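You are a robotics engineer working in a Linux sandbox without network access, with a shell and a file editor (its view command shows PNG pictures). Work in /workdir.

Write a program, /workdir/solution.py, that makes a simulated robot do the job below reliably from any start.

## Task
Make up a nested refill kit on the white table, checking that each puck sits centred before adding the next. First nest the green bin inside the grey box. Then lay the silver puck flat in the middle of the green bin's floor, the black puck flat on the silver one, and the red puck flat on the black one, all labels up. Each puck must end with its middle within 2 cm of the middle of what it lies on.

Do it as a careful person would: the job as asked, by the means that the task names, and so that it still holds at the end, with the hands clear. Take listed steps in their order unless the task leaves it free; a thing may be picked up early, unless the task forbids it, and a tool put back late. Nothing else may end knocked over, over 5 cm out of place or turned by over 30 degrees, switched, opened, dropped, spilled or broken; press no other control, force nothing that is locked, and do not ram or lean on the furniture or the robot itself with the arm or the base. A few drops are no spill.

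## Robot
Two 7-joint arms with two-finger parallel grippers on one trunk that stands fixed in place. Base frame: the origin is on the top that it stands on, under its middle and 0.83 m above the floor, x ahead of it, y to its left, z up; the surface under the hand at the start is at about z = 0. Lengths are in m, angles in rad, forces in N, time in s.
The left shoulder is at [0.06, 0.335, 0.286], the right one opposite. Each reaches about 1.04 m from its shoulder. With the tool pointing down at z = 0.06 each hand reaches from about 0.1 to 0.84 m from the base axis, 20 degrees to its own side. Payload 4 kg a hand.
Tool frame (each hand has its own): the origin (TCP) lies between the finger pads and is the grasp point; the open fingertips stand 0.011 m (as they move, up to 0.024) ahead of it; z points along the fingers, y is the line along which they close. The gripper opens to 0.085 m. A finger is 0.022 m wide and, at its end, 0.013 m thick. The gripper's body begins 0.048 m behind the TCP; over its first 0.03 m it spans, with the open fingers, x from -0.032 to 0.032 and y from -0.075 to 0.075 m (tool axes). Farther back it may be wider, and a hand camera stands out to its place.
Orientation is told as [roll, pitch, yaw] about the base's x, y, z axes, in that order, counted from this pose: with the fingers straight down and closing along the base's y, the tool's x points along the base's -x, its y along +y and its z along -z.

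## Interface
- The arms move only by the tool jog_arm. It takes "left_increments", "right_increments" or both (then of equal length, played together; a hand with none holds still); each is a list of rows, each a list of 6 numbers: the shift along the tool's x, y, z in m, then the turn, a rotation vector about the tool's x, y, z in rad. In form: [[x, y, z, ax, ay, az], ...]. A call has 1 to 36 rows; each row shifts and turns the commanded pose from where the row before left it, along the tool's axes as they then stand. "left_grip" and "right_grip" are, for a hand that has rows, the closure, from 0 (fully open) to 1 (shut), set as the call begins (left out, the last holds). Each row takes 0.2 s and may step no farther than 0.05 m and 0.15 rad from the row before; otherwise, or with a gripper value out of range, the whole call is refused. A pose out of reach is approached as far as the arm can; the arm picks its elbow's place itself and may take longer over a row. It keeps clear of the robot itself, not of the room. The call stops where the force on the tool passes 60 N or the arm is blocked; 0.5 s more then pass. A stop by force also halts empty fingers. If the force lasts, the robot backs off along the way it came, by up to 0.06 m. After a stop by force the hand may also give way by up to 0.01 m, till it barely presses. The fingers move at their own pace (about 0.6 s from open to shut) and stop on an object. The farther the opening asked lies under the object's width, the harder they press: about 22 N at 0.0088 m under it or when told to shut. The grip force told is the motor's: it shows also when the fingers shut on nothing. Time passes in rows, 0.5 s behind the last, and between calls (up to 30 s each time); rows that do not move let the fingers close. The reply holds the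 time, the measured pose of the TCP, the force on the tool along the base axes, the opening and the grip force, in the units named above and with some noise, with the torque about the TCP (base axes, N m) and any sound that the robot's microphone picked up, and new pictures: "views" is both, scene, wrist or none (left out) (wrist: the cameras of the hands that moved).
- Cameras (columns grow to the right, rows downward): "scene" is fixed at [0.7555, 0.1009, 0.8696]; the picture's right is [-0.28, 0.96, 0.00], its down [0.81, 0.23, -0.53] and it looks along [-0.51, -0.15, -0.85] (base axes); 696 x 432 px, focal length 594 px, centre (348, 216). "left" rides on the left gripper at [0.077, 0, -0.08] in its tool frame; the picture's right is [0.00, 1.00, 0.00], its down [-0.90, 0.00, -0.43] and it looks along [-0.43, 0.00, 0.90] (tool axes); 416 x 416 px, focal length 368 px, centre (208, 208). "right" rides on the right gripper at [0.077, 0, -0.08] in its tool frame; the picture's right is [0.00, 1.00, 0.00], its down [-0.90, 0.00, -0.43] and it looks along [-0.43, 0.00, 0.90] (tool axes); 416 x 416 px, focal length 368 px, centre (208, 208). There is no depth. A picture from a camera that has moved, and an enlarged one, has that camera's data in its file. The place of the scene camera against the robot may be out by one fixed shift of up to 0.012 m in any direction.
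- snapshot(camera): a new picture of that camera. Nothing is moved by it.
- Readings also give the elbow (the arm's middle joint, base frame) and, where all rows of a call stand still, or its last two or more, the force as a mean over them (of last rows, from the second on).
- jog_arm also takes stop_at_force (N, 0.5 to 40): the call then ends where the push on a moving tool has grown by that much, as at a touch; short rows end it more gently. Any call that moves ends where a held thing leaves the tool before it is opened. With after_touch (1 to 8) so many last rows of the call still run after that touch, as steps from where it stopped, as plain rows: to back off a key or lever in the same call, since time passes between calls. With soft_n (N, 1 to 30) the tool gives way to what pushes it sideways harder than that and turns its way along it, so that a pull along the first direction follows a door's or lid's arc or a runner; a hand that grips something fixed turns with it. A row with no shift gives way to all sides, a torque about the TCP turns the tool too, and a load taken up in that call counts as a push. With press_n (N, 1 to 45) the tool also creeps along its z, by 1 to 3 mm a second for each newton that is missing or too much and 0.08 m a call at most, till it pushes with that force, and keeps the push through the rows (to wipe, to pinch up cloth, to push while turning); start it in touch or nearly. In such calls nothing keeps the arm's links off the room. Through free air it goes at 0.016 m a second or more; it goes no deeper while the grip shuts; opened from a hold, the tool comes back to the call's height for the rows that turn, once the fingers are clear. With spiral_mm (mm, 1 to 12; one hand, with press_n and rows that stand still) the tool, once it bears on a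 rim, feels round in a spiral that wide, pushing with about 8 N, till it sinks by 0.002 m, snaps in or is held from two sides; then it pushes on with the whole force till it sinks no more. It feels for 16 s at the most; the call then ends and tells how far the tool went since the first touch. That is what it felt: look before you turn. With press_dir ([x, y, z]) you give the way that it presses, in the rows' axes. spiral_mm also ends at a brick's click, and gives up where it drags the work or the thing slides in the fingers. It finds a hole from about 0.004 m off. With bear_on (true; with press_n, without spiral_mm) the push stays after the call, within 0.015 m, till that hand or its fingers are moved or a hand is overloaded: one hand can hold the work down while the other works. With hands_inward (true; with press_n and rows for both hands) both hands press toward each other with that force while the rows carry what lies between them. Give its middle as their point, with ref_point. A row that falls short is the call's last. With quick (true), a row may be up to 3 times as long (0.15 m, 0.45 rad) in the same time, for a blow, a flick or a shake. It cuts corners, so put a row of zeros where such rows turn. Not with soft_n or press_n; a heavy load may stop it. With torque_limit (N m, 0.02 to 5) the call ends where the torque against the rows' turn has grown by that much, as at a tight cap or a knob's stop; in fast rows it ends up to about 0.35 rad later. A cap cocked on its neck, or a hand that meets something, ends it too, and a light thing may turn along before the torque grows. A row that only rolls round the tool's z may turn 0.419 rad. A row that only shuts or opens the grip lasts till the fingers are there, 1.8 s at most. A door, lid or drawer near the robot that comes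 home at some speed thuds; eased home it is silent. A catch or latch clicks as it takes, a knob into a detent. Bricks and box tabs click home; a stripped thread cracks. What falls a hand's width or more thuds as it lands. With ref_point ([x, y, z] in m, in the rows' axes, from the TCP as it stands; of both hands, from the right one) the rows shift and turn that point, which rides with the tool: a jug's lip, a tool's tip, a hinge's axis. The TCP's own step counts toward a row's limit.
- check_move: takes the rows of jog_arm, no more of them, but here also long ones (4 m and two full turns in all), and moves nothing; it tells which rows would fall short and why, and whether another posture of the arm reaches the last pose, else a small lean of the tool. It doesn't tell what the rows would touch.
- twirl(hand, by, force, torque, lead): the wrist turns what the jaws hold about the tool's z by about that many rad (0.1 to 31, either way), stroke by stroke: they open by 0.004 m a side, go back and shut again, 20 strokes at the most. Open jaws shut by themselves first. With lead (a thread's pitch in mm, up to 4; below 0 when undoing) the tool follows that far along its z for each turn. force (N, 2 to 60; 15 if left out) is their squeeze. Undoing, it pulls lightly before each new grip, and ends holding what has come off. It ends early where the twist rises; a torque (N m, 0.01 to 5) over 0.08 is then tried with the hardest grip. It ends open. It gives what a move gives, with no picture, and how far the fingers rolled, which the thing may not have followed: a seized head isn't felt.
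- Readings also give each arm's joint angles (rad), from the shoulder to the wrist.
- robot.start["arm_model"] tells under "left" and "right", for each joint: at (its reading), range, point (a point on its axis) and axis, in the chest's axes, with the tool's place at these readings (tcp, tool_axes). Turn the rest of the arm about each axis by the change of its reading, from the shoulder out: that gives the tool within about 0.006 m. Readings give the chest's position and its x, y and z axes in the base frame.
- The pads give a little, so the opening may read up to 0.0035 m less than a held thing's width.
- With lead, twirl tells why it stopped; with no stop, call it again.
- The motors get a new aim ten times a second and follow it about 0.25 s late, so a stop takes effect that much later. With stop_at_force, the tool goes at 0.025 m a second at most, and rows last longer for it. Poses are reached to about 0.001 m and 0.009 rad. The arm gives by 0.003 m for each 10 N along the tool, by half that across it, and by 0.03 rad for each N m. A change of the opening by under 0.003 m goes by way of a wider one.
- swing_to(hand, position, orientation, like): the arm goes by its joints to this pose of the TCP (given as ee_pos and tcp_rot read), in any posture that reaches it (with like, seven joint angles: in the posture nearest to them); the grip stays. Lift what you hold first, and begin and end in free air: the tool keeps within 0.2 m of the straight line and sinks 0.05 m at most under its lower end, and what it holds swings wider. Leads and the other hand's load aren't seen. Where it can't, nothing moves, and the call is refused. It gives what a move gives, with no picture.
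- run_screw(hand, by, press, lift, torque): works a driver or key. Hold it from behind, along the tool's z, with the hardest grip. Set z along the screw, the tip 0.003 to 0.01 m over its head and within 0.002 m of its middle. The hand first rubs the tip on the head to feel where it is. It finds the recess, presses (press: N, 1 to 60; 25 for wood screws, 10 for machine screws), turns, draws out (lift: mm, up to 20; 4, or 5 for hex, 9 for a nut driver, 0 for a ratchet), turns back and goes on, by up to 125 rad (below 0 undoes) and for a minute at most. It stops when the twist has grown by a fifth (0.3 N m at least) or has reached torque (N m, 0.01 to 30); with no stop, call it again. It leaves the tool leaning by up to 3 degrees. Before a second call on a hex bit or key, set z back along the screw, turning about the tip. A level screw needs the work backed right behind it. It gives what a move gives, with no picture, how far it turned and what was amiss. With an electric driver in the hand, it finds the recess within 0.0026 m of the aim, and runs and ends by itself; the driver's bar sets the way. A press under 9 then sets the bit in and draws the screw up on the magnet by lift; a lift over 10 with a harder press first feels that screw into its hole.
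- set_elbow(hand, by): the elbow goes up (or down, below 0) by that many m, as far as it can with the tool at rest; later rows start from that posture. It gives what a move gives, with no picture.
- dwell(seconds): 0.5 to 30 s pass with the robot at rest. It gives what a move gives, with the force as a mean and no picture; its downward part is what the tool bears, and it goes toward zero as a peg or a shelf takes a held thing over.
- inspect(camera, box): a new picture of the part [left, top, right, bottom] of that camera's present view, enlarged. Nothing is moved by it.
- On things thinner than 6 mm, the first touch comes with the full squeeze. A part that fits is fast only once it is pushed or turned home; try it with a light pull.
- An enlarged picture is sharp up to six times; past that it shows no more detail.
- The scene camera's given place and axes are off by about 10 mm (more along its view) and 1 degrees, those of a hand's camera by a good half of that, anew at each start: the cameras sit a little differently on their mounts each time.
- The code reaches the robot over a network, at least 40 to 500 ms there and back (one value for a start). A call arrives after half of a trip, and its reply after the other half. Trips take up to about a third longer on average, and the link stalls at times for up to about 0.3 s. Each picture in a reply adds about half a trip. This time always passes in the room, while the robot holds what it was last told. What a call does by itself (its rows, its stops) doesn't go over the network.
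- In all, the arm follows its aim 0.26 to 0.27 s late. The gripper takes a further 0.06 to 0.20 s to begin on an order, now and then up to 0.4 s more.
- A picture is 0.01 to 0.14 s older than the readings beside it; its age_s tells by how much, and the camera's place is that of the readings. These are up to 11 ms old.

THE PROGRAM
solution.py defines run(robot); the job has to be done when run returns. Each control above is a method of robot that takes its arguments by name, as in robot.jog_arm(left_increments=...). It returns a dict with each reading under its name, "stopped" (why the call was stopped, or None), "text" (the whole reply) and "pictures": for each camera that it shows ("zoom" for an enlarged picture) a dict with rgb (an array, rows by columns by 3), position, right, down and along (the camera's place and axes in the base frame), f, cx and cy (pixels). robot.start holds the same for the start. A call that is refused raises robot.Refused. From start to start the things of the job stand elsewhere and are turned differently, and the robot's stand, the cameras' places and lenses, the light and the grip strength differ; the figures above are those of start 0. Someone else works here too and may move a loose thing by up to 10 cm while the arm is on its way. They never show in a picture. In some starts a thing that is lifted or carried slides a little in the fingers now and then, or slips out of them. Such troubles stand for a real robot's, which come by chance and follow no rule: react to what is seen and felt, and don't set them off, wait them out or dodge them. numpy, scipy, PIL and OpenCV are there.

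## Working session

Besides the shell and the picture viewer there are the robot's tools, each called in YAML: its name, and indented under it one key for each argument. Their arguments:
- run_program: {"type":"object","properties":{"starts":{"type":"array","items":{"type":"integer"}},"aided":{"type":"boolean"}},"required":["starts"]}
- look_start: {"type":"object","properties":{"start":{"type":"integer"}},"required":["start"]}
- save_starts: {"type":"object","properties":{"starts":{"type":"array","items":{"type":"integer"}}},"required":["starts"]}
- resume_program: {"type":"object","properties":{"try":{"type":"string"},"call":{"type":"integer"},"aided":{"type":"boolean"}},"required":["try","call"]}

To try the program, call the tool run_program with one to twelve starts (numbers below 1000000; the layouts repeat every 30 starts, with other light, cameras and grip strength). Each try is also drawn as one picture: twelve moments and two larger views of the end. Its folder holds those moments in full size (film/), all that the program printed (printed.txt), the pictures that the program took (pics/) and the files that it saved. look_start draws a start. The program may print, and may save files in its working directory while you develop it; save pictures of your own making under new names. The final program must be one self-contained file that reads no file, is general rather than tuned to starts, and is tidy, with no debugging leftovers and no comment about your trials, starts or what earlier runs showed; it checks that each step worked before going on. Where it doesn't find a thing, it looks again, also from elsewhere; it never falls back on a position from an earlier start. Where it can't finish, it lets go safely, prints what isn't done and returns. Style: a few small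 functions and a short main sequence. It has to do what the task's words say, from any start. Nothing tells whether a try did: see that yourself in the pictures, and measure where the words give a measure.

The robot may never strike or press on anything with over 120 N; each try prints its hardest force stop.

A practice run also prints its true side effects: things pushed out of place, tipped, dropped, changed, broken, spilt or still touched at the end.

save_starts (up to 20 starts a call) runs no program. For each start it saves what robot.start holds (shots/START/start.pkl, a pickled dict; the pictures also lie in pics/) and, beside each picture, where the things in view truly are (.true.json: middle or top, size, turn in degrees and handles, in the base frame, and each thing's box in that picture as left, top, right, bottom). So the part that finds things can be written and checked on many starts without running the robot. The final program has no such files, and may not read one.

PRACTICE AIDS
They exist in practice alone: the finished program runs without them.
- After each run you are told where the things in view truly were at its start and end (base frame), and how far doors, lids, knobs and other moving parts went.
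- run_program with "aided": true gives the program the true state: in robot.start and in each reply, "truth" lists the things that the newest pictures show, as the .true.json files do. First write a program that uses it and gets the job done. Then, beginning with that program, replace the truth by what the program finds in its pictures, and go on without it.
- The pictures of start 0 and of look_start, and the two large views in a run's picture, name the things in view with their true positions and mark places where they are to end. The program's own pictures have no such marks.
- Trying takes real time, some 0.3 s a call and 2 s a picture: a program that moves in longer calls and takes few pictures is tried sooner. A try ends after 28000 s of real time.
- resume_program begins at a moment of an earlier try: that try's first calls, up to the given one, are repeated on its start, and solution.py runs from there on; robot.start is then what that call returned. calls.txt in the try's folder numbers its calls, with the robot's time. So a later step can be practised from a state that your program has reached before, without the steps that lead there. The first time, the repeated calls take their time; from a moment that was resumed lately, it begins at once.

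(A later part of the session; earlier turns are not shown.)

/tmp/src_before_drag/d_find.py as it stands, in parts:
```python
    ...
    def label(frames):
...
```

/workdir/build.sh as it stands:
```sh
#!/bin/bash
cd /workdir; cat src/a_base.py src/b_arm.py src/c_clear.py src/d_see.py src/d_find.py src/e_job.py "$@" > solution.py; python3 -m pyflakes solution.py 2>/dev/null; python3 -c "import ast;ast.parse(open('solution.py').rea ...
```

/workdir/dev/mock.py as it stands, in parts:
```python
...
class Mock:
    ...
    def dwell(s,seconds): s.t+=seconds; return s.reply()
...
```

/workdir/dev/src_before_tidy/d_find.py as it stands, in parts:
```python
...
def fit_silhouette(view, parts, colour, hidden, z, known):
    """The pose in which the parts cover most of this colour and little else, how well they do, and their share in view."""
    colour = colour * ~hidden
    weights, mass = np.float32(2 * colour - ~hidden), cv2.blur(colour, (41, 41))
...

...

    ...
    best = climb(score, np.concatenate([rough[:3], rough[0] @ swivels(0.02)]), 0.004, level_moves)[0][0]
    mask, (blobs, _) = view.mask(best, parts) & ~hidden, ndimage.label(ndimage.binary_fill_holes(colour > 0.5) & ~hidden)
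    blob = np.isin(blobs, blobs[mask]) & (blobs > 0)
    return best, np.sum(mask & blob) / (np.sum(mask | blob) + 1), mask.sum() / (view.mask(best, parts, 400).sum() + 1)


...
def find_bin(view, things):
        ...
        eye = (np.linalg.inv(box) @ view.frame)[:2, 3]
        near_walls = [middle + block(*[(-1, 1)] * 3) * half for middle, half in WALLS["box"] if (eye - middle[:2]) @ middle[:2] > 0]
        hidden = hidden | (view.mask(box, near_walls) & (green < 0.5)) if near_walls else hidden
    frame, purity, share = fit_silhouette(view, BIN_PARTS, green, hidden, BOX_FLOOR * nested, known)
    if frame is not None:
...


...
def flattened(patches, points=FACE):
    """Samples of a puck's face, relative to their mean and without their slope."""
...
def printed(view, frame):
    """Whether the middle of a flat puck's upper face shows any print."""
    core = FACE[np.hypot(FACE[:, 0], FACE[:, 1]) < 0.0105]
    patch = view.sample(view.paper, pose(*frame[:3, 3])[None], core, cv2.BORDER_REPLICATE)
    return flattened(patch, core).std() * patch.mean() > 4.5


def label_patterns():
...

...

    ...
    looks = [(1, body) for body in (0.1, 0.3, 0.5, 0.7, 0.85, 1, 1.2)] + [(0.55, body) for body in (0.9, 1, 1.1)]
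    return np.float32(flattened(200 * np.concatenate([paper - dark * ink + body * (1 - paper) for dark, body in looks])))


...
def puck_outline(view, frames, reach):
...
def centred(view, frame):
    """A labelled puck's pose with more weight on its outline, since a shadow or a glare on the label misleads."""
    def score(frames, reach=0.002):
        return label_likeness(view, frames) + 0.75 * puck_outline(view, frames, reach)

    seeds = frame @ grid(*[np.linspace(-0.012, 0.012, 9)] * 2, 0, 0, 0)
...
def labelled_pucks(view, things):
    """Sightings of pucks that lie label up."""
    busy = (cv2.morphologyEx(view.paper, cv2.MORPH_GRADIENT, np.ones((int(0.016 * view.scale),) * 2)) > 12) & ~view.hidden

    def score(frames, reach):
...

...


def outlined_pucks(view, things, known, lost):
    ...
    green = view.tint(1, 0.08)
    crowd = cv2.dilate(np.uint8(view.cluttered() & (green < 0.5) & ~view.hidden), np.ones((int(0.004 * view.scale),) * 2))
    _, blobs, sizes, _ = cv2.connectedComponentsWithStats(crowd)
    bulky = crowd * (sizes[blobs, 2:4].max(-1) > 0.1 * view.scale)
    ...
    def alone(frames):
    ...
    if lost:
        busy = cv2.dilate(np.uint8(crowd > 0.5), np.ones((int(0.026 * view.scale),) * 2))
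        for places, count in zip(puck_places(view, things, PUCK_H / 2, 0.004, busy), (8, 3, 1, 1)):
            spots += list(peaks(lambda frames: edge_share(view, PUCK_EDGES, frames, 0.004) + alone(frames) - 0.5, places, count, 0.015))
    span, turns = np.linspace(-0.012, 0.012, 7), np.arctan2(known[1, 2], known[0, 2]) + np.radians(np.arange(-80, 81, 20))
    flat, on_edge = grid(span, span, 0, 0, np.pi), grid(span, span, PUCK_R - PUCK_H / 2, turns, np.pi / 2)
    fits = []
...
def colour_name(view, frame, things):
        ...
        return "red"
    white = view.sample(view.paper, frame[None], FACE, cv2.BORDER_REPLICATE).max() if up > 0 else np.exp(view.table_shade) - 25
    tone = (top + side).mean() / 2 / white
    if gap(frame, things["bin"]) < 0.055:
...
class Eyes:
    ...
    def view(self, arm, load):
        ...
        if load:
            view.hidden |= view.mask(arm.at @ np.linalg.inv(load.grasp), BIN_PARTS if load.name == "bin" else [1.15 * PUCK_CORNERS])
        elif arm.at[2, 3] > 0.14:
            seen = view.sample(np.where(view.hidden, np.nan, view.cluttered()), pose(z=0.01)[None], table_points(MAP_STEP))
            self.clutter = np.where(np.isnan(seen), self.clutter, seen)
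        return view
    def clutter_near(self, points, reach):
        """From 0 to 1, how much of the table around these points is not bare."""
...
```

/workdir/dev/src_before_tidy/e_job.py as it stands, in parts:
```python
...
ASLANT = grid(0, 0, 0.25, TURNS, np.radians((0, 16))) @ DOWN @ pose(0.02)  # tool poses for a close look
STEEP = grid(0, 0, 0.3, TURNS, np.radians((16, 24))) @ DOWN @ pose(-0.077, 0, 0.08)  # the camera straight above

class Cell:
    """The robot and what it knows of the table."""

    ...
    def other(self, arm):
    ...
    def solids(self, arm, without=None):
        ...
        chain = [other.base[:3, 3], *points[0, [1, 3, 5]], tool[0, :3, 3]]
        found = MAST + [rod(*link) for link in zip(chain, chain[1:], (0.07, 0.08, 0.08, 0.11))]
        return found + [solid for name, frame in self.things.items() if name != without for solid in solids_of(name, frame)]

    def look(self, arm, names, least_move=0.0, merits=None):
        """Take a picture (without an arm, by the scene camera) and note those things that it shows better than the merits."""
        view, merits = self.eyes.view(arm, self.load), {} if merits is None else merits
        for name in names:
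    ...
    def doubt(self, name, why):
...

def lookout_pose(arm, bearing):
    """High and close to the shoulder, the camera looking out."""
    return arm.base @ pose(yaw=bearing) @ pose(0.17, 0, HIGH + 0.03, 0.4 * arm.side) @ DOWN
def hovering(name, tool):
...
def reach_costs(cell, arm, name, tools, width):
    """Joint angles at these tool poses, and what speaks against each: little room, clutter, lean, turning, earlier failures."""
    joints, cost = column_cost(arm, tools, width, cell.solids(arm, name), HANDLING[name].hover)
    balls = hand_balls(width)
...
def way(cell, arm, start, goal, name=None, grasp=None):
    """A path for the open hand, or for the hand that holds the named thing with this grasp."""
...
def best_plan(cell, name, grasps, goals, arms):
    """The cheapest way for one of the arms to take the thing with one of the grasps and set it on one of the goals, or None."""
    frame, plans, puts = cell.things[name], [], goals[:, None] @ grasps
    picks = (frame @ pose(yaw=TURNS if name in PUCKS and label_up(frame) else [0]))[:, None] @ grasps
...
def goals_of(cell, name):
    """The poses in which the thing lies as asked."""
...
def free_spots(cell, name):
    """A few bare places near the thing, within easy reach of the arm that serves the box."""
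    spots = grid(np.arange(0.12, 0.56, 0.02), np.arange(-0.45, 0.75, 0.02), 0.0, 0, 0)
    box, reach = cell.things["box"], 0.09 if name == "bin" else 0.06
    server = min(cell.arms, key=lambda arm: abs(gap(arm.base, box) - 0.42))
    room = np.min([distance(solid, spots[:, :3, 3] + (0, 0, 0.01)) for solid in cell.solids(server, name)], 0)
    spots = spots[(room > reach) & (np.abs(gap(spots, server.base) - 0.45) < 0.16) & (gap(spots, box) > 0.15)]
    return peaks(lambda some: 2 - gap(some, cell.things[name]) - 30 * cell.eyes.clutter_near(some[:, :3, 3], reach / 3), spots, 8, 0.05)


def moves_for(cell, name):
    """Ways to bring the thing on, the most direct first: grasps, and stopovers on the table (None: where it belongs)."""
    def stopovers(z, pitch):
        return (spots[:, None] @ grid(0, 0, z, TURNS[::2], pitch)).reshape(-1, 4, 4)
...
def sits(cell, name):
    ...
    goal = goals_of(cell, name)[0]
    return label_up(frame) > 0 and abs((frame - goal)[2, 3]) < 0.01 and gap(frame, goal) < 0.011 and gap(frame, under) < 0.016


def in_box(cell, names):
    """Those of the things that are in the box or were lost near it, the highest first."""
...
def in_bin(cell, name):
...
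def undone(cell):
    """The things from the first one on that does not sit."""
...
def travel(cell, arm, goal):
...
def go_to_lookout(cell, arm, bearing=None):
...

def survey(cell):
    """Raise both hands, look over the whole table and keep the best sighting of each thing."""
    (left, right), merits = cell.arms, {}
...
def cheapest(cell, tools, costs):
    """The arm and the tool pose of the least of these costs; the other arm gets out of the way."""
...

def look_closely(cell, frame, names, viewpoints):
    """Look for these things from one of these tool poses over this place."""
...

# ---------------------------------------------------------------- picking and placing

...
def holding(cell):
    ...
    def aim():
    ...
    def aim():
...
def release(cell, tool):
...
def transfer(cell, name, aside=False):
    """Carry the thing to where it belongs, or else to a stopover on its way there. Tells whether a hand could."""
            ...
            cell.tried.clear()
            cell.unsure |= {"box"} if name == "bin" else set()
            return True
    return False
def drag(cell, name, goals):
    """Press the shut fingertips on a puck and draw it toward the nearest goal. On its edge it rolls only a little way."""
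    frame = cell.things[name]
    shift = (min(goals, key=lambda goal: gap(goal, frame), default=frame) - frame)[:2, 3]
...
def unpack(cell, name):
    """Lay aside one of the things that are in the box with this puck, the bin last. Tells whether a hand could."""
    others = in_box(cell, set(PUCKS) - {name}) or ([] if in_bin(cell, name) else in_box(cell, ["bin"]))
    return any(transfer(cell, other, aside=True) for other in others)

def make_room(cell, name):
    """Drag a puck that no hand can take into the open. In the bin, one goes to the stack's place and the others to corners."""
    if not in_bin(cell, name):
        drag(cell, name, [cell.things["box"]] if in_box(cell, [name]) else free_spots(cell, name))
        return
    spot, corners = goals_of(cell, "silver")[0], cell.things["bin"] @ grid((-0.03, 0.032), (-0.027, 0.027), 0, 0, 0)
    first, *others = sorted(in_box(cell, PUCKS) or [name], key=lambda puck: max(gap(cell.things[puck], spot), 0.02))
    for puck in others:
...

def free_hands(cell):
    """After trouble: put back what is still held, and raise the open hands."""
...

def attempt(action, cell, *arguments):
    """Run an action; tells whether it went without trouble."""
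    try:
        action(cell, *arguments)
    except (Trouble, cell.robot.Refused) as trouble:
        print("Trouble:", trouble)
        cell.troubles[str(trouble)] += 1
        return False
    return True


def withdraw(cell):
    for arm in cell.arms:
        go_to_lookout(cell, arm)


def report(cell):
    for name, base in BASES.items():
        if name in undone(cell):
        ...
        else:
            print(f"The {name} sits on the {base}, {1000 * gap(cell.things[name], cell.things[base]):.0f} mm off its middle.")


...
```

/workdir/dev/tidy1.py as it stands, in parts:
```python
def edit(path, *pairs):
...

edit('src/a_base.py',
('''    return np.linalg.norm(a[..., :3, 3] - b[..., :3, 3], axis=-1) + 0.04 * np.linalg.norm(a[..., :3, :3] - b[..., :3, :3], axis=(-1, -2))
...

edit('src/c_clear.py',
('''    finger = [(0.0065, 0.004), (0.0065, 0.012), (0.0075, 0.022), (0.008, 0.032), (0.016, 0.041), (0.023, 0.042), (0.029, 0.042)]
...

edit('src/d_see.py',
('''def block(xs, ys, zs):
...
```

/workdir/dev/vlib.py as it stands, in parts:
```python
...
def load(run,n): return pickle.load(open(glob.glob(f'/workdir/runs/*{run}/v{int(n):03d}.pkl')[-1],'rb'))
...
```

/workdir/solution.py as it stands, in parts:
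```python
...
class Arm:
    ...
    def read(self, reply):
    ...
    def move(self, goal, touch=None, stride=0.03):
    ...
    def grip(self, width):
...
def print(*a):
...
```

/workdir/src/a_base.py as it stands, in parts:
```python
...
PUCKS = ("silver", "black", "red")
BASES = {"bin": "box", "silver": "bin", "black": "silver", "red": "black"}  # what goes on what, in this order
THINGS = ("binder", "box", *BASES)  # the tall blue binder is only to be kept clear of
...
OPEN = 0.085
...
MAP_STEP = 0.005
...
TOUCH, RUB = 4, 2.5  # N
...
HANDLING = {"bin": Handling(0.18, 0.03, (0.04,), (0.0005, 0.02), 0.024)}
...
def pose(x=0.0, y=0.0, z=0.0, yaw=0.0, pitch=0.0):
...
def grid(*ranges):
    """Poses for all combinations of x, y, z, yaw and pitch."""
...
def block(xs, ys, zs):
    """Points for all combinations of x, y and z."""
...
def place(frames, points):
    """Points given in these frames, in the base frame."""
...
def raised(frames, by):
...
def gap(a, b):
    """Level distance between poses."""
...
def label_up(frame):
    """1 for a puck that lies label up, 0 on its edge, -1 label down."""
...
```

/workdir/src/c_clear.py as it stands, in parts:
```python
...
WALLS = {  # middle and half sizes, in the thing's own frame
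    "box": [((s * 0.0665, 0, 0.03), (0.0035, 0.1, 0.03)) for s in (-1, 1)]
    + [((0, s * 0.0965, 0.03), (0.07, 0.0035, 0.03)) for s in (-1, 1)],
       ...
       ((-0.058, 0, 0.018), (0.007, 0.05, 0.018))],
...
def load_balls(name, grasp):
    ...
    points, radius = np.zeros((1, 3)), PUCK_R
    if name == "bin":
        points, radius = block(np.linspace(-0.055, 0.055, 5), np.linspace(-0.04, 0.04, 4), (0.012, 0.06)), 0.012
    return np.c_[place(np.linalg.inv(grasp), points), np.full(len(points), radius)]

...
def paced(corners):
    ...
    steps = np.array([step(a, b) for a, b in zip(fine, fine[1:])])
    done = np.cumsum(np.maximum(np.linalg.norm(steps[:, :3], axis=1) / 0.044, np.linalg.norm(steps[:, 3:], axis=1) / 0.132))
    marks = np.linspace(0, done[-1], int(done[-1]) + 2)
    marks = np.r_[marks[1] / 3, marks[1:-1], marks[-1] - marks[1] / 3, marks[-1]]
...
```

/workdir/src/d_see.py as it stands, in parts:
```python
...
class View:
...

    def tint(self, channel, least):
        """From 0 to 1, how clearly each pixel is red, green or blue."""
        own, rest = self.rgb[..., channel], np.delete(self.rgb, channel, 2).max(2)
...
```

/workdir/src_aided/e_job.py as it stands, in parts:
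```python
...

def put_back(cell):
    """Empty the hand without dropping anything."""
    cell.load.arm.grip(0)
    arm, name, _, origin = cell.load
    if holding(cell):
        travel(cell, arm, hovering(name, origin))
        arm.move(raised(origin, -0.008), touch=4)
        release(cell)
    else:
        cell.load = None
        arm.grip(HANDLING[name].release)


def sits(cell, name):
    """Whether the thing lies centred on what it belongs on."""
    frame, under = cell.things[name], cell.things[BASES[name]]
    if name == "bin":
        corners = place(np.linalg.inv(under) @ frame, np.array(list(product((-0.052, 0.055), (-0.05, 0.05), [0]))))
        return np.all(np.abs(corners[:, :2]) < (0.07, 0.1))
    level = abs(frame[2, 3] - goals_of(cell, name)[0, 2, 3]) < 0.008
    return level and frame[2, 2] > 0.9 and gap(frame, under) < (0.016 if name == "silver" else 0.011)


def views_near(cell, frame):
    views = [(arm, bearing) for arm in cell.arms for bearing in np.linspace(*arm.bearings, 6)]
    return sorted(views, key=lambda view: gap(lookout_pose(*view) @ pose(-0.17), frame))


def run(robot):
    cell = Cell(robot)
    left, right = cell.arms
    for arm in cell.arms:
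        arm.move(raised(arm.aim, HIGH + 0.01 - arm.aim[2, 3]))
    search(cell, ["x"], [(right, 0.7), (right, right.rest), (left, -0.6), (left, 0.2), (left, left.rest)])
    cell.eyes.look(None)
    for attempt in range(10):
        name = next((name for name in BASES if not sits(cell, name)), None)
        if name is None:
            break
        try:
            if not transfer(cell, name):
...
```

```bash
cd /workdir && cat > dev/tidy2.py <<'EOF'
exec(open('dev/tidy1.py').read().split("edit('src/a_base.py'")[0])

edit('src/c_clear.py',
('''    done = np.cumsum(np.maximum(np.linalg.norm(steps[:, :3], axis=1) / 0.044, np.linalg.norm(steps[:, 3:], axis=1) / 0.132))
''', '''    done = np.cumsum(np.max(np.linalg.norm(steps.reshape(-1, 2, 3), axis=2) / (0.044, 0.132), 1))
'''))

edit('src/d_see.py',
('''    def tint(self, channel, least):
''', '''    def square(self, size):
        """A kernel that is about this wide on the table."""
        return np.ones((int(size * self.scale),) * 2)

    def tint(self, channel, least):
'''))

edit('src/d_find.py',
('''    """The pose in which the parts cover most of this colour and little else, how well they do, and their share in view."""
''', '''    """The pose in which the parts cover this colour and little else, how well they do, and their share in view."""
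'''),
('''    mask, (blobs, _) = view.mask(best, parts) & ~hidden, ndimage.label(ndimage.binary_fill_holes(colour > 0.5) & ~hidden)
''', '''    mask = view.mask(best, parts) & ~hidden
    blobs, _ = ndimage.label(ndimage.binary_fill_holes(colour > 0.5) & ~hidden)
'''),
('''        near_walls = [middle + block(*[(-1, 1)] * 3) * half for middle, half in WALLS["box"] if (eye - middle[:2]) @ middle[:2] > 0]
''', '''        near_walls = [middle + block(*[(-1, 1)] * 3) * half
                      for middle, half in WALLS["box"] if (eye - middle[:2]) @ middle[:2] > 0]
'''),
('''    core = FACE[np.hypot(FACE[:, 0], FACE[:, 1]) < 0.0105]
''', '''    core = disc(0.0105)
'''),
('''    return np.float32(flattened(200 * np.concatenate([paper - dark * ink + body * (1 - paper) for dark, body in looks])))
''', '''    faces = np.concatenate([paper - dark * ink + body * (1 - paper) for dark, body in looks])
    return np.float32(flattened(200 * faces))
'''),
('''    busy = (cv2.morphologyEx(view.paper, cv2.MORPH_GRADIENT, np.ones((int(0.016 * view.scale),) * 2)) > 12) & ~view.hidden
''', '''    busy = (cv2.morphologyEx(view.paper, cv2.MORPH_GRADIENT, view.square(0.016)) > 12) & ~view.hidden
'''),
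('''& ~view.hidden), np.ones((int(0.004 * view.scale),) * 2))
''', '''& ~view.hidden), view.square(0.004))
'''),
('''    def score(frames, reach=0.002):
        return puck_outline(view, frames, reach) + alone(frames)
''', '''    def rough_score(frames):
        return edge_share(view, PUCK_EDGES, frames, 0.004) + alone(frames) - 0.5

    def score(frames, reach=0.002):
        return puck_outline(view, frames, reach) + alone(frames)
'''),
('''np.ones((int(0.026 * view.scale),) * 2))''', '''view.square(0.026))'''),
('''            spots += list(peaks(lambda frames: edge_share(view, PUCK_EDGES, frames, 0.004) + alone(frames) - 0.5, places, count, 0.015))
    span, turns = np.linspace(-0.012, 0.012, 7), np.arctan2(known[1, 2], known[0, 2]) + np.radians(np.arange(-80, 81, 20))
''', '''            spots += list(peaks(rough_score, places, count, 0.015))
    span = np.linspace(-0.012, 0.012, 7)
    turns = np.arctan2(known[1, 2], known[0, 2]) + np.radians(np.arange(-80, 81, 20))
'''),
('''    white = view.sample(view.paper, frame[None], FACE, cv2.BORDER_REPLICATE).max() if up > 0 else np.exp(view.table_shade) - 25
''', '''    label = view.sample(view.paper, frame[None], FACE, cv2.BORDER_REPLICATE)
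    white = label.max() if up > 0 else np.exp(view.table_shade) - 25
'''),
('''            view.hidden |= view.mask(arm.at @ np.linalg.inv(load.grasp), BIN_PARTS if load.name == "bin" else [1.15 * PUCK_CORNERS])
''', '''            parts = BIN_PARTS if load.name == "bin" else [1.15 * PUCK_CORNERS]
            view.hidden |= view.mask(arm.at @ np.linalg.inv(load.grasp), parts)
'''),
('''            seen = view.sample(np.where(view.hidden, np.nan, view.cluttered()), pose(z=0.01)[None], table_points(MAP_STEP))
''', '''            cluttered = np.where(view.hidden, np.nan, view.cluttered())
            seen = view.sample(cluttered, pose(z=0.01)[None], table_points(MAP_STEP))
'''))

edit('src/e_job.py',
('''        found = MAST + [rod(*link) for link in zip(chain, chain[1:], (0.07, 0.08, 0.08, 0.11))]
        return found + [solid for name, frame in self.things.items() if name != without for solid in solids_of(name, frame)]
''', '''        links = [rod(*link) for link in zip(chain, chain[1:], (0.07, 0.08, 0.08, 0.11))]
        things = [solid for name in THINGS if name != without for solid in solids_of(name, self.things[name])]
        return MAST + links + things
'''),
('''        """Take a picture (without an arm, by the scene camera) and note those things that it shows better than the merits."""
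''', '''        """Take a picture (with no arm, by the scene camera) and note the things whose sightings beat the merits."""
'''),
('''    """Joint angles at these tool poses, and what speaks against each: little room, clutter, lean, turning, earlier failures."""
''', '''    """Joint angles at these tool poses, and what speaks against each: little room, clutter, lean, turn, failure."""
'''),
('''    """The cheapest way for one of the arms to take the thing with one of the grasps and set it on one of the goals, or None."""
''', '''    """The cheapest choice of arm, grasp and goal for carrying the thing, or None."""
'''),
('''    """A few bare places near the thing, within easy reach of the arm that serves the box."""
''', '''    """A few bare places near the thing, within easy reach of the arm that serves the box."""
    def score(some):
        return 2 - gap(some, cell.things[name]) - 30 * cell.eyes.clutter_near(some[:, :3, 3], reach / 3)

'''),
('''    return peaks(lambda some: 2 - gap(some, cell.things[name]) - 30 * cell.eyes.clutter_near(some[:, :3, 3], reach / 3), spots, 8, 0.05)
''', '''    return peaks(score, spots, 8, 0.05)
'''),
('''    """Ways to bring the thing on, the most direct first: grasps, and stopovers on the table (None: where it belongs)."""
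''', '''    """Ways to bring the thing on, the most direct first: grasps, and stopovers (None for where it belongs)."""
'''),
('''    return label_up(frame) > 0 and abs((frame - goal)[2, 3]) < 0.01 and gap(frame, goal) < 0.011 and gap(frame, under) < 0.016
''', '''    lies_flat = label_up(frame) > 0 and abs((frame - goal)[2, 3]) < 0.01
    return lies_flat and gap(frame, goal) < 0.011 and gap(frame, under) < 0.016
'''),
('''    """Press the shut fingertips on a puck and draw it toward the nearest goal. On its edge it rolls only a little way."""
''', '''    """Press the shut fingertips on a puck and draw it toward the nearest goal. On its edge it rolls only a little."""
'''),
('''    """Drag a puck that no hand can take into the open. In the bin, one goes to the stack's place and the others to corners."""
''', '''    """Drag a puck that no hand can take into the open; in the bin, one to the stack's place, others to corners."""
'''),
('''    spot, corners = goals_of(cell, "silver")[0], cell.things["bin"] @ grid((-0.03, 0.032), (-0.027, 0.027), 0, 0, 0)
''', '''    spot = goals_of(cell, "silver")[0]
    corners = cell.things["bin"] @ grid((-0.03, 0.032), (-0.027, 0.027), 0, 0, 0)
'''),
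('''            print(f"The {name} sits on the {base}, {1000 * gap(cell.things[name], cell.things[base]):.0f} mm off its middle.")
''', '''            off = gap(cell.things[name], cell.things[base])
            print(f"The {name} sits on the {base}, {1000 * off:.0f} mm off its middle.")
'''),
('''            cell.unsure |= {"box"} if name == "bin" else set()
''', '''            if name == "bin":
                cell.unsure.add("box")  # the bin may have nudged it
'''),
('''    """Lay aside one of the things that are in the box with this puck, the bin last. Tells whether a hand could."""
    others = in_box(cell, set(PUCKS) - {name}) or ([] if in_bin(cell, name) else in_box(cell, ["bin"]))
    return any''', '''    """Where this is a puck in the box, lay aside one of the things with it, the bin last. Tells whether that was done."""
    if name not in in_box(cell, PUCKS):
        return False
    others = [puck for puck in in_box(cell, PUCKS) if puck != name]
    if not others and not in_bin(cell, name):
        others = in_box(cell, ["bin"])
    return any'''),
)

s = open('src/e_job.py').read()
a, b = s.index('def look_closely('), s.index('# ---------------------------------------------------------------- picking and placing')
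s = s[:a] + '''def look_closely(cell, name, frame, viewpoints):
    """Look for the thing from one of these tool poses over this place."""
    tools = pose(*frame[:2, 3]) @ viewpoints
    costs = [reach_costs(cell, arm, "bin", tools, OPEN)[1] + gap(arm.aim, frame) for arm in cell.arms]
    if np.min(costs) < np.inf:
        arm, tool = cheapest(cell, tools, costs)
        travel(cell, arm, tool)
        cell.look(arm, [name] if name in PUCKS else ("box", "bin"))


def far_cameras(cell, near):
    """Go from lookout to lookout, the nearest first, and yield the arm that is there; at last None, for the scene."""
    lookouts = [(arm, bearing) for arm in cell.arms for bearing in np.linspace(*arm.bearings, 6)]
    for arm, bearing in sorted(lookouts, key=lambda lookout: gap(lookout_pose(*lookout) @ pose(-0.17), near)):
        go_to_lookout(cell, cell.other(arm))
        go_to_lookout(cell, arm, bearing)
        yield arm
    withdraw(cell)
    yield None


def seen_from_afar(cell, arm, name):
    """Whether this camera shows the thing, and a close look bears that out."""
    last = cell.things[name]
    if cell.look(arm, [name]):
        cell.unsure.add(name)
        attempt(look_closely, cell, name, cell.things[name], ASLANT)
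    if name in cell.unsure:
        cell.things[name] = last
    return name not in cell.unsure


def search(cell, name):
    """Look where the thing was, into the bin, and then over the whole table. Tells whether it was found."""
    last = cell.things[name]
    look_closely(cell, name, last, ASLANT)
    if name in PUCKS and name in cell.unsure:
        look_closely(cell, name, cell.things["bin"], STEEP)
    return name not in cell.unsure or any(seen_from_afar(cell, arm, name) for arm in far_cameras(cell, last))


''' + s[b:]

a, b = s.index('def free_hands('), s.index('def report(')
s = s[:a] + '''def put_back(cell):
    """Lower the load where it was taken, or where it is if that way is barred, and let go."""
    arm, name, _, origin = cell.load
    attempt(travel, cell, arm, hovering(name, origin))
    tool = raised(arm.aim, (origin - arm.aim)[2, 3])
    arm.move(raised(tool, -0.06), touch=TOUCH)
    release(cell, tool)


def free_hands(cell):
    """After trouble: put back what is still held, and raise the open hands."""
    cell.robot.dwell(seconds=1.0)
    if cell.load:
        arm, name, _, origin = cell.load
        arm.grip(0)
        if holding(cell):
            put_back(cell)
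        else:
            cell.load = None
            cell.things[name] = pose(*(arm.at - origin)[:2, 3]) @ cell.things[name]  # it fell under the hand
            arm.grip(HANDLING[name].release)
    for arm in cell.arms:
        if arm.aim[2, 3] < HANDLING["bin"].hover:
            arm.move(hovering("bin", arm.aim))


# ---------------------------------------------------------------- the job

def find_again(cell, name):
    if not (search(cell, name) or unpack(cell, name)):
        raise cell.doubt(name, "cannot be found")


def bring_on(cell, name, aside=False):
    if not (transfer(cell, name, aside) or unpack(cell, name)):
        if name in PUCKS:
            make_room(cell, name)
        raise cell.doubt(name, "was out of the fingers' reach")


def next_step(cell):
    """Bring the first thing that does not sit one step on; a puck that lies in the box too early is laid aside."""
    name = undone(cell)[0]
    strays = in_box(cell, [puck for puck in PUCKS if puck in undone(cell)])
    missing = [needed for needed in (BASES[name], name, *strays) if needed in cell.unsure]
    if missing:
        find_again(cell, missing[0])
    elif set(strays) - {name}:
        bring_on(cell, strays[0], aside=True)
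    else:
        bring_on(cell, name)


''' + s[b:]

s = s.replace('''class Cell:
''', '''class Cell:
''')
s = s.replace('''def lookout_pose(arm, bearing):
''', '''def attempt(action, cell, *arguments):
    """Run an action; tells whether it went without trouble."""
    try:
        action(cell, *arguments)
    except (Trouble, cell.robot.Refused) as trouble:
        print("Trouble:", trouble)
        cell.troubles[str(trouble)] += 1
        return False
    return True


def lookout_pose(arm, bearing):
''')
s = s.replace('''def survey(cell):
''', '''def withdraw(cell):
    for arm in cell.arms:
        go_to_lookout(cell, arm)


def survey(cell):
''')
open('src/e_job.py', 'w').write(s)
EOF
python3 dev/tidy2.py && ./build.sh && awk 'length>120{print FILENAME":"FNR": "$0}' solution.py; grep -n "^def \|^class " solution.py | wc -l; sed -n 1,60p dev/t30.py; ls dev
```

```text
 1379  8002 64836 solution.py
solution.py:1284:     """Where this is a puck in the box, lay aside one of the things with it, the bin last. Tells whether that was done."""
112
exec(open('/workdir/dev/vlib.py').read())
from multiprocessing import Pool
_T,_L=outlined_pucks,labelled_pucks; CACHE={}
def outlined_pucks(view,*a):
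    if CACHE.get('v') is not view: CACHE.update(v=view,r=_T(view,*a))
    return CACHE['r']
def job(run):
    L=[]; last={}
    for n,v in views(run):
        last.update(v['out'])
        if v['held'] or v['cam']=='scene' or (not run.startswith('011') and n>5 and not(run.endswith('35') and n>33)) or n>50: continue
        v,view=any_view(run,n)
        if armof(v)[0][2,3]<0.06: continue
        th=dict.fromkeys(THINGS,NOWHERE); th.update({k:f for k,f in v['known'].items() if k in('bin','box')})
        if run.endswith('93') and n>=33: last['red']=v['known']['red']; last['red_tilt']=180; last['silver']=v['known']['silver']; last['silver_tilt']=180;last['black']=v['known']['black']; last['black_tilt']=90
        for k in PUCKS:
            if k not in last: continue
            tr,tilt=last[k],last[k+'_tilt']; f,m=find(view,th,k,True)
            vis=edge_share(view,PUCK_EDGES,tr[None],0.002,bare_outside,1.0*view.hidden)[0]
            L.append(dict(tag=f"{run[9:]}:{n} z{view.frame[2,3]:.2f} {k} t{tilt}",run=run,n=n,f=f,m=m,vis=vis,tilt=tilt,d=np.linalg.norm((f-tr)[:3,3]) if f is not None else 9,up=label_up(f) if f is not None else None,near=gap(view.frame,tr)))
    return L
if __name__=='__main__':
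    with Pool(2) as p: R=sum(p.map(job,['011_start90','011_start93','009_start35','010_start60','010_start71','009_start54','011_start96','011_start104','010_start66']),[])
    F=lambda A:' | '.join(f"{r['tag']} u{r['up']} d{r['d']*1000:.0f}"+('' if r['f'] is None else str(np.round(r['f'][:3,3],2))) for r in A)
    for tl in (0,90,180):
        A=[r for r in R if abs(r['tilt']-tl)<15 and r['vis']>0.9 and r['near']<0.4]; want={0:1,90:0,180:-1}[tl]
        print(tl,len(A),'ok',sum(r['d']<0.025 and r['up']==want for r in A)); print('  attitude',F([r for r in A if r['d']<0.025 and r['up']!=want])); print('  missed',F([r for r in A if r['f'] is None]))
    print('ghosts',F([r for r in R if r['f'] is not None and r['d']>0.025]))
binfit.py
cal.pkl
cal.py
calpads.py
crop2.py
crops.py
dbg.py
grid.py
kin0.py
lay.py
lib0.py
m.png
mast.py
mock.py
mock_a.txt
mock_b.txt
mock_c.txt
mock_d.txt
mont.py
ortho.py
pads.pkl
pk.pkl
sheet.py
sheet0.png
sheet1.png
sheet2.png
sheet3.png
sheet4.png
show.py
src_before_tidy
t1.py
t10.py
t11.py
t12.py
t13.py
t14.py
t15.py
t2.py
t20.pkl
t20.py
t21.py
t22.py
t23.py
t24.py
t25.py
t26.pkl
t26.py
t27.py
t28.pkl
t28.py
t29.py
t3.py
t30.py
t31.py
t32.py
t33.py
t34.py
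t35.py
t36.py
t37.py
t38.py
t4.py
t5.py
t6.py
t7.py
t8.py
t9.py
t_plan.py
tidy1.py
tidy2.py
tv.py
vlib.py
z_bindrop.py
z_cfg.py
z_debug.py
z_drop.py
z_flip.py
```

```bash
cd /workdir && cat > dev/tidy3.py <<'EOF'
exec(open('dev/tidy1.py').read().split("edit('src/a_base.py'")[0])
edit('src/e_job.py',
('''    """Where this is a puck in the box, lay aside one of the things with it, the bin last. Tells whether that was done."""
''', '''    """If this is a puck in the box, lay aside another thing from there, the bin last. Tells whether that was done."""
'''),
('''    attempt(travel, cell, arm, hovering(name, origin))
''', '''    if not attempt(travel, cell, arm, hovering(name, origin)):
        attempt(travel, cell, arm, hovering(name, origin))
'''))
EOF
python3 dev/tidy3.py && ./build.sh && export OMP_NUM_THREADS=1 OPENBLAS_NUM_THREADS=1 && timeout 570 python3 dev/mock.py "range(30)" "[None]" | cut -c1-200
```

```text
 1380  8007 64899 solution.py
 0 None  ok T=180 cpu=36 (0.036, 'binder left jog t=103') bin:r/0.7/p0 silver:r/2.5/p0 black:l/3.2/p8 red:r/1.8/p8 
 1 None  ok T=176 cpu=35 (0.018, 'cross screwdriver right jog t=74') bin:r/1.6/p0 silver:r/2.5/p0 black:l/3.5/p-8 red:l/1.5/p8 
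 2 None  ok T=162 cpu=36 (0.017, 'cross screwdriver left jog t=81') bin:l/1.6/p16 silver:l/2.4/p0 black:l/3.5/p8 red:l/1.5/p16 
 3 None  ok T=168 cpu=31 (0.012, 'binder left jog t=2') bin:l/0.7/p-8 silver:l/2.5/p0 black:l/3.1/p-16 red:l/1.6/p-8 
 4 None  ok T=205 cpu=42 (0.01, 'binder left jog t=34') bin:l/1.0/p-8 silver:r/2.6/p0 black:l/3.6/p-16 red:r/1.9/p-16 
 5 None  ok T=171 cpu=35 (0.021, 'mast left jog t=114') bin:r/1.4/p0 silver:r/2.5/p0 black:l/3.2/p-8 red:l/1.5/p8 
 6 None  ok T=148 cpu=43 (0.02, 'mast right jog t=92') bin:r/1.4/p0 silver:r/2.3/p0 black:r/3.1/p8 red:r/1.3/p8 
 7 None  ok T=168 cpu=25 (0.009, 'mast left jog t=112') bin:r/0.6/p0 silver:r/2.8/p-8 black:l/4.2/p16 red:l/1.7/p16 
 8 None  ok T=176 cpu=20 (0.047, 'binder left jog t=79') bin:r/1.0/p-8 silver:l/3.3/p8 black:l/3.1/p-8 red:l/2.3/p-24 
 9 None  ok T=167 cpu=39 (0.014, 'cross screwdriver right jog t=81') bin:r/0.8/p8 silver:r/2.4/p0 black:r/3.2/p-16 red:r/2.5/p-24 
10 None  ok T=157 cpu=22 (0.025, 'mast right jog t=101') bin:r/0.7/p0 silver:r/2.3/p0 black:r/2.9/p-8 red:r/1.3/p-8 
11 None  ok T=177 cpu=18 (0.016, 'cross screwdriver left jog t=74') bin:l/0.6/p0 silver:l/2.9/p8 black:l/4.7/p-32 red:l/3.5/p-32 
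12 None  ok T=172 cpu=37 (0.008, 'binder left jog t=50') bin:l/2.4/p8 silver:l/2.5/p0 black:l/3.1/p8 red:r/2.5/p-24 
13 None  ok T=166 cpu=31 (0.023, 'mast left jog t=109') bin:r/1.0/p8 silver:l/2.6/p0 black:l/3.0/p8 red:l/1.3/p8 
14 None  ok T=189 cpu=43 (0.01, 'mast right jog t=118') bin:l/2.1/p-8 silver:l/2.4/p0 black:r/3.5/p8 red:l/1.5/p8 
15 None  ok T=178 cpu=27 (0.033, 'binder left jog t=2') bin:l/0.8/p0 silver:r/2.5/p0 black:r/3.0/p-8 red:r/1.7/p-16 
16 None  ok T=171 cpu=23 (0.007, 'mast right jog t=112') bin:r/1.0/p0 silver:r/2.3/p0 black:r/4.1/p-16 red:r/2.8/p-32 
17 None  ok T=175 cpu=37 (0.002, 'mast left jog t=109') bin:r/0.9/p0 silver:l/2.6/p0 black:l/3.9/p8 red:r/2.3/p-16 
18 None  ok T=177 cpu=24 (0.006, 'binder right jog t=44') bin:r/1.5/p24 silver:r/2.4/p0 black:r/4.3/p-24 red:r/1.4/p-8 
19 None  ok T=175 cpu=26 (0.042, 'binder left jog t=51') bin:l/1.1/p-16 silver:l/2.8/p8 black:l/3.0/p-8 red:r/1.9/p-16 
20 None  ok T=180 cpu=42 (0.039, 'binder right jog t=33') bin:r/1.2/p-8 silver:r/2.6/p0 black:l/3.3/p-8 red:r/1.7/p-8 
21 None  ok T=165 cpu=25 (0.019, 'mast right jog t=90') bin:r/1.3/p0 silver:r/2.5/p0 black:r/3.2/p8 red:r/1.5/p8 
22 None  ok T=166 cpu=42 (0.032, 'binder right jog t=33') bin:r/0.8/p8 silver:r/2.4/p0 black:l/3.1/p-8 red:l/1.3/p8 
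23 None  ok T=168 cpu=24 (0.019, 'binder right jog t=36') bin:r/1.7/p0 silver:r/2.4/p0 black:r/3.4/p-16 red:r/1.4/p-8 
24 None  ok T=172 cpu=27 (0.094, 'cross screwdriver left jog t=143') bin:l/1.1/p-8 silver:l/3.1/p-16 black:l/4.3/p-24 red:l/2.1/p-16 
25 None  ok T=153 cpu=43 (0.016, 'cross screwdriver right jog t=71') bin:r/0.7/p0 silver:r/2.3/p0 black:r/3.1/p-8 red:r/1.3/p-8 
26 None  ok T=186 cpu=34 (0.0, 'mast right jog t=126') bin:l/1.1/p-16 silver:r/2.8/p0 black:r/4.9/p-8 red:r/1.6/p-16 
27 None  ok T=166 cpu=29 (0.016, 'cross screwdriver right jog t=68') bin:r/0.6/p0 silver:r/2.4/p0 black:l/4.1/p-16 red:l/2.0/p-24 
28 None  ok T=183 cpu=33 (0.056, 'cross screwdriver right jog t=90') bin:l/1.3/p-16 silver:r/2.7/p8 black:r/3.1/p8 red:r/1.5/p-8 
29 None  ok T=204 cpu=34 (0.009, 'binder left jog t=56') bin:l/2.0/p-8 silver:r/2.5/p0 black:l/3.9/p-16 red:r/1.7/p8 
```

```bash
cd /workdir && ./build.sh dev/z_debug.py
```

```text
 1455  8511 69090 solution.py
```

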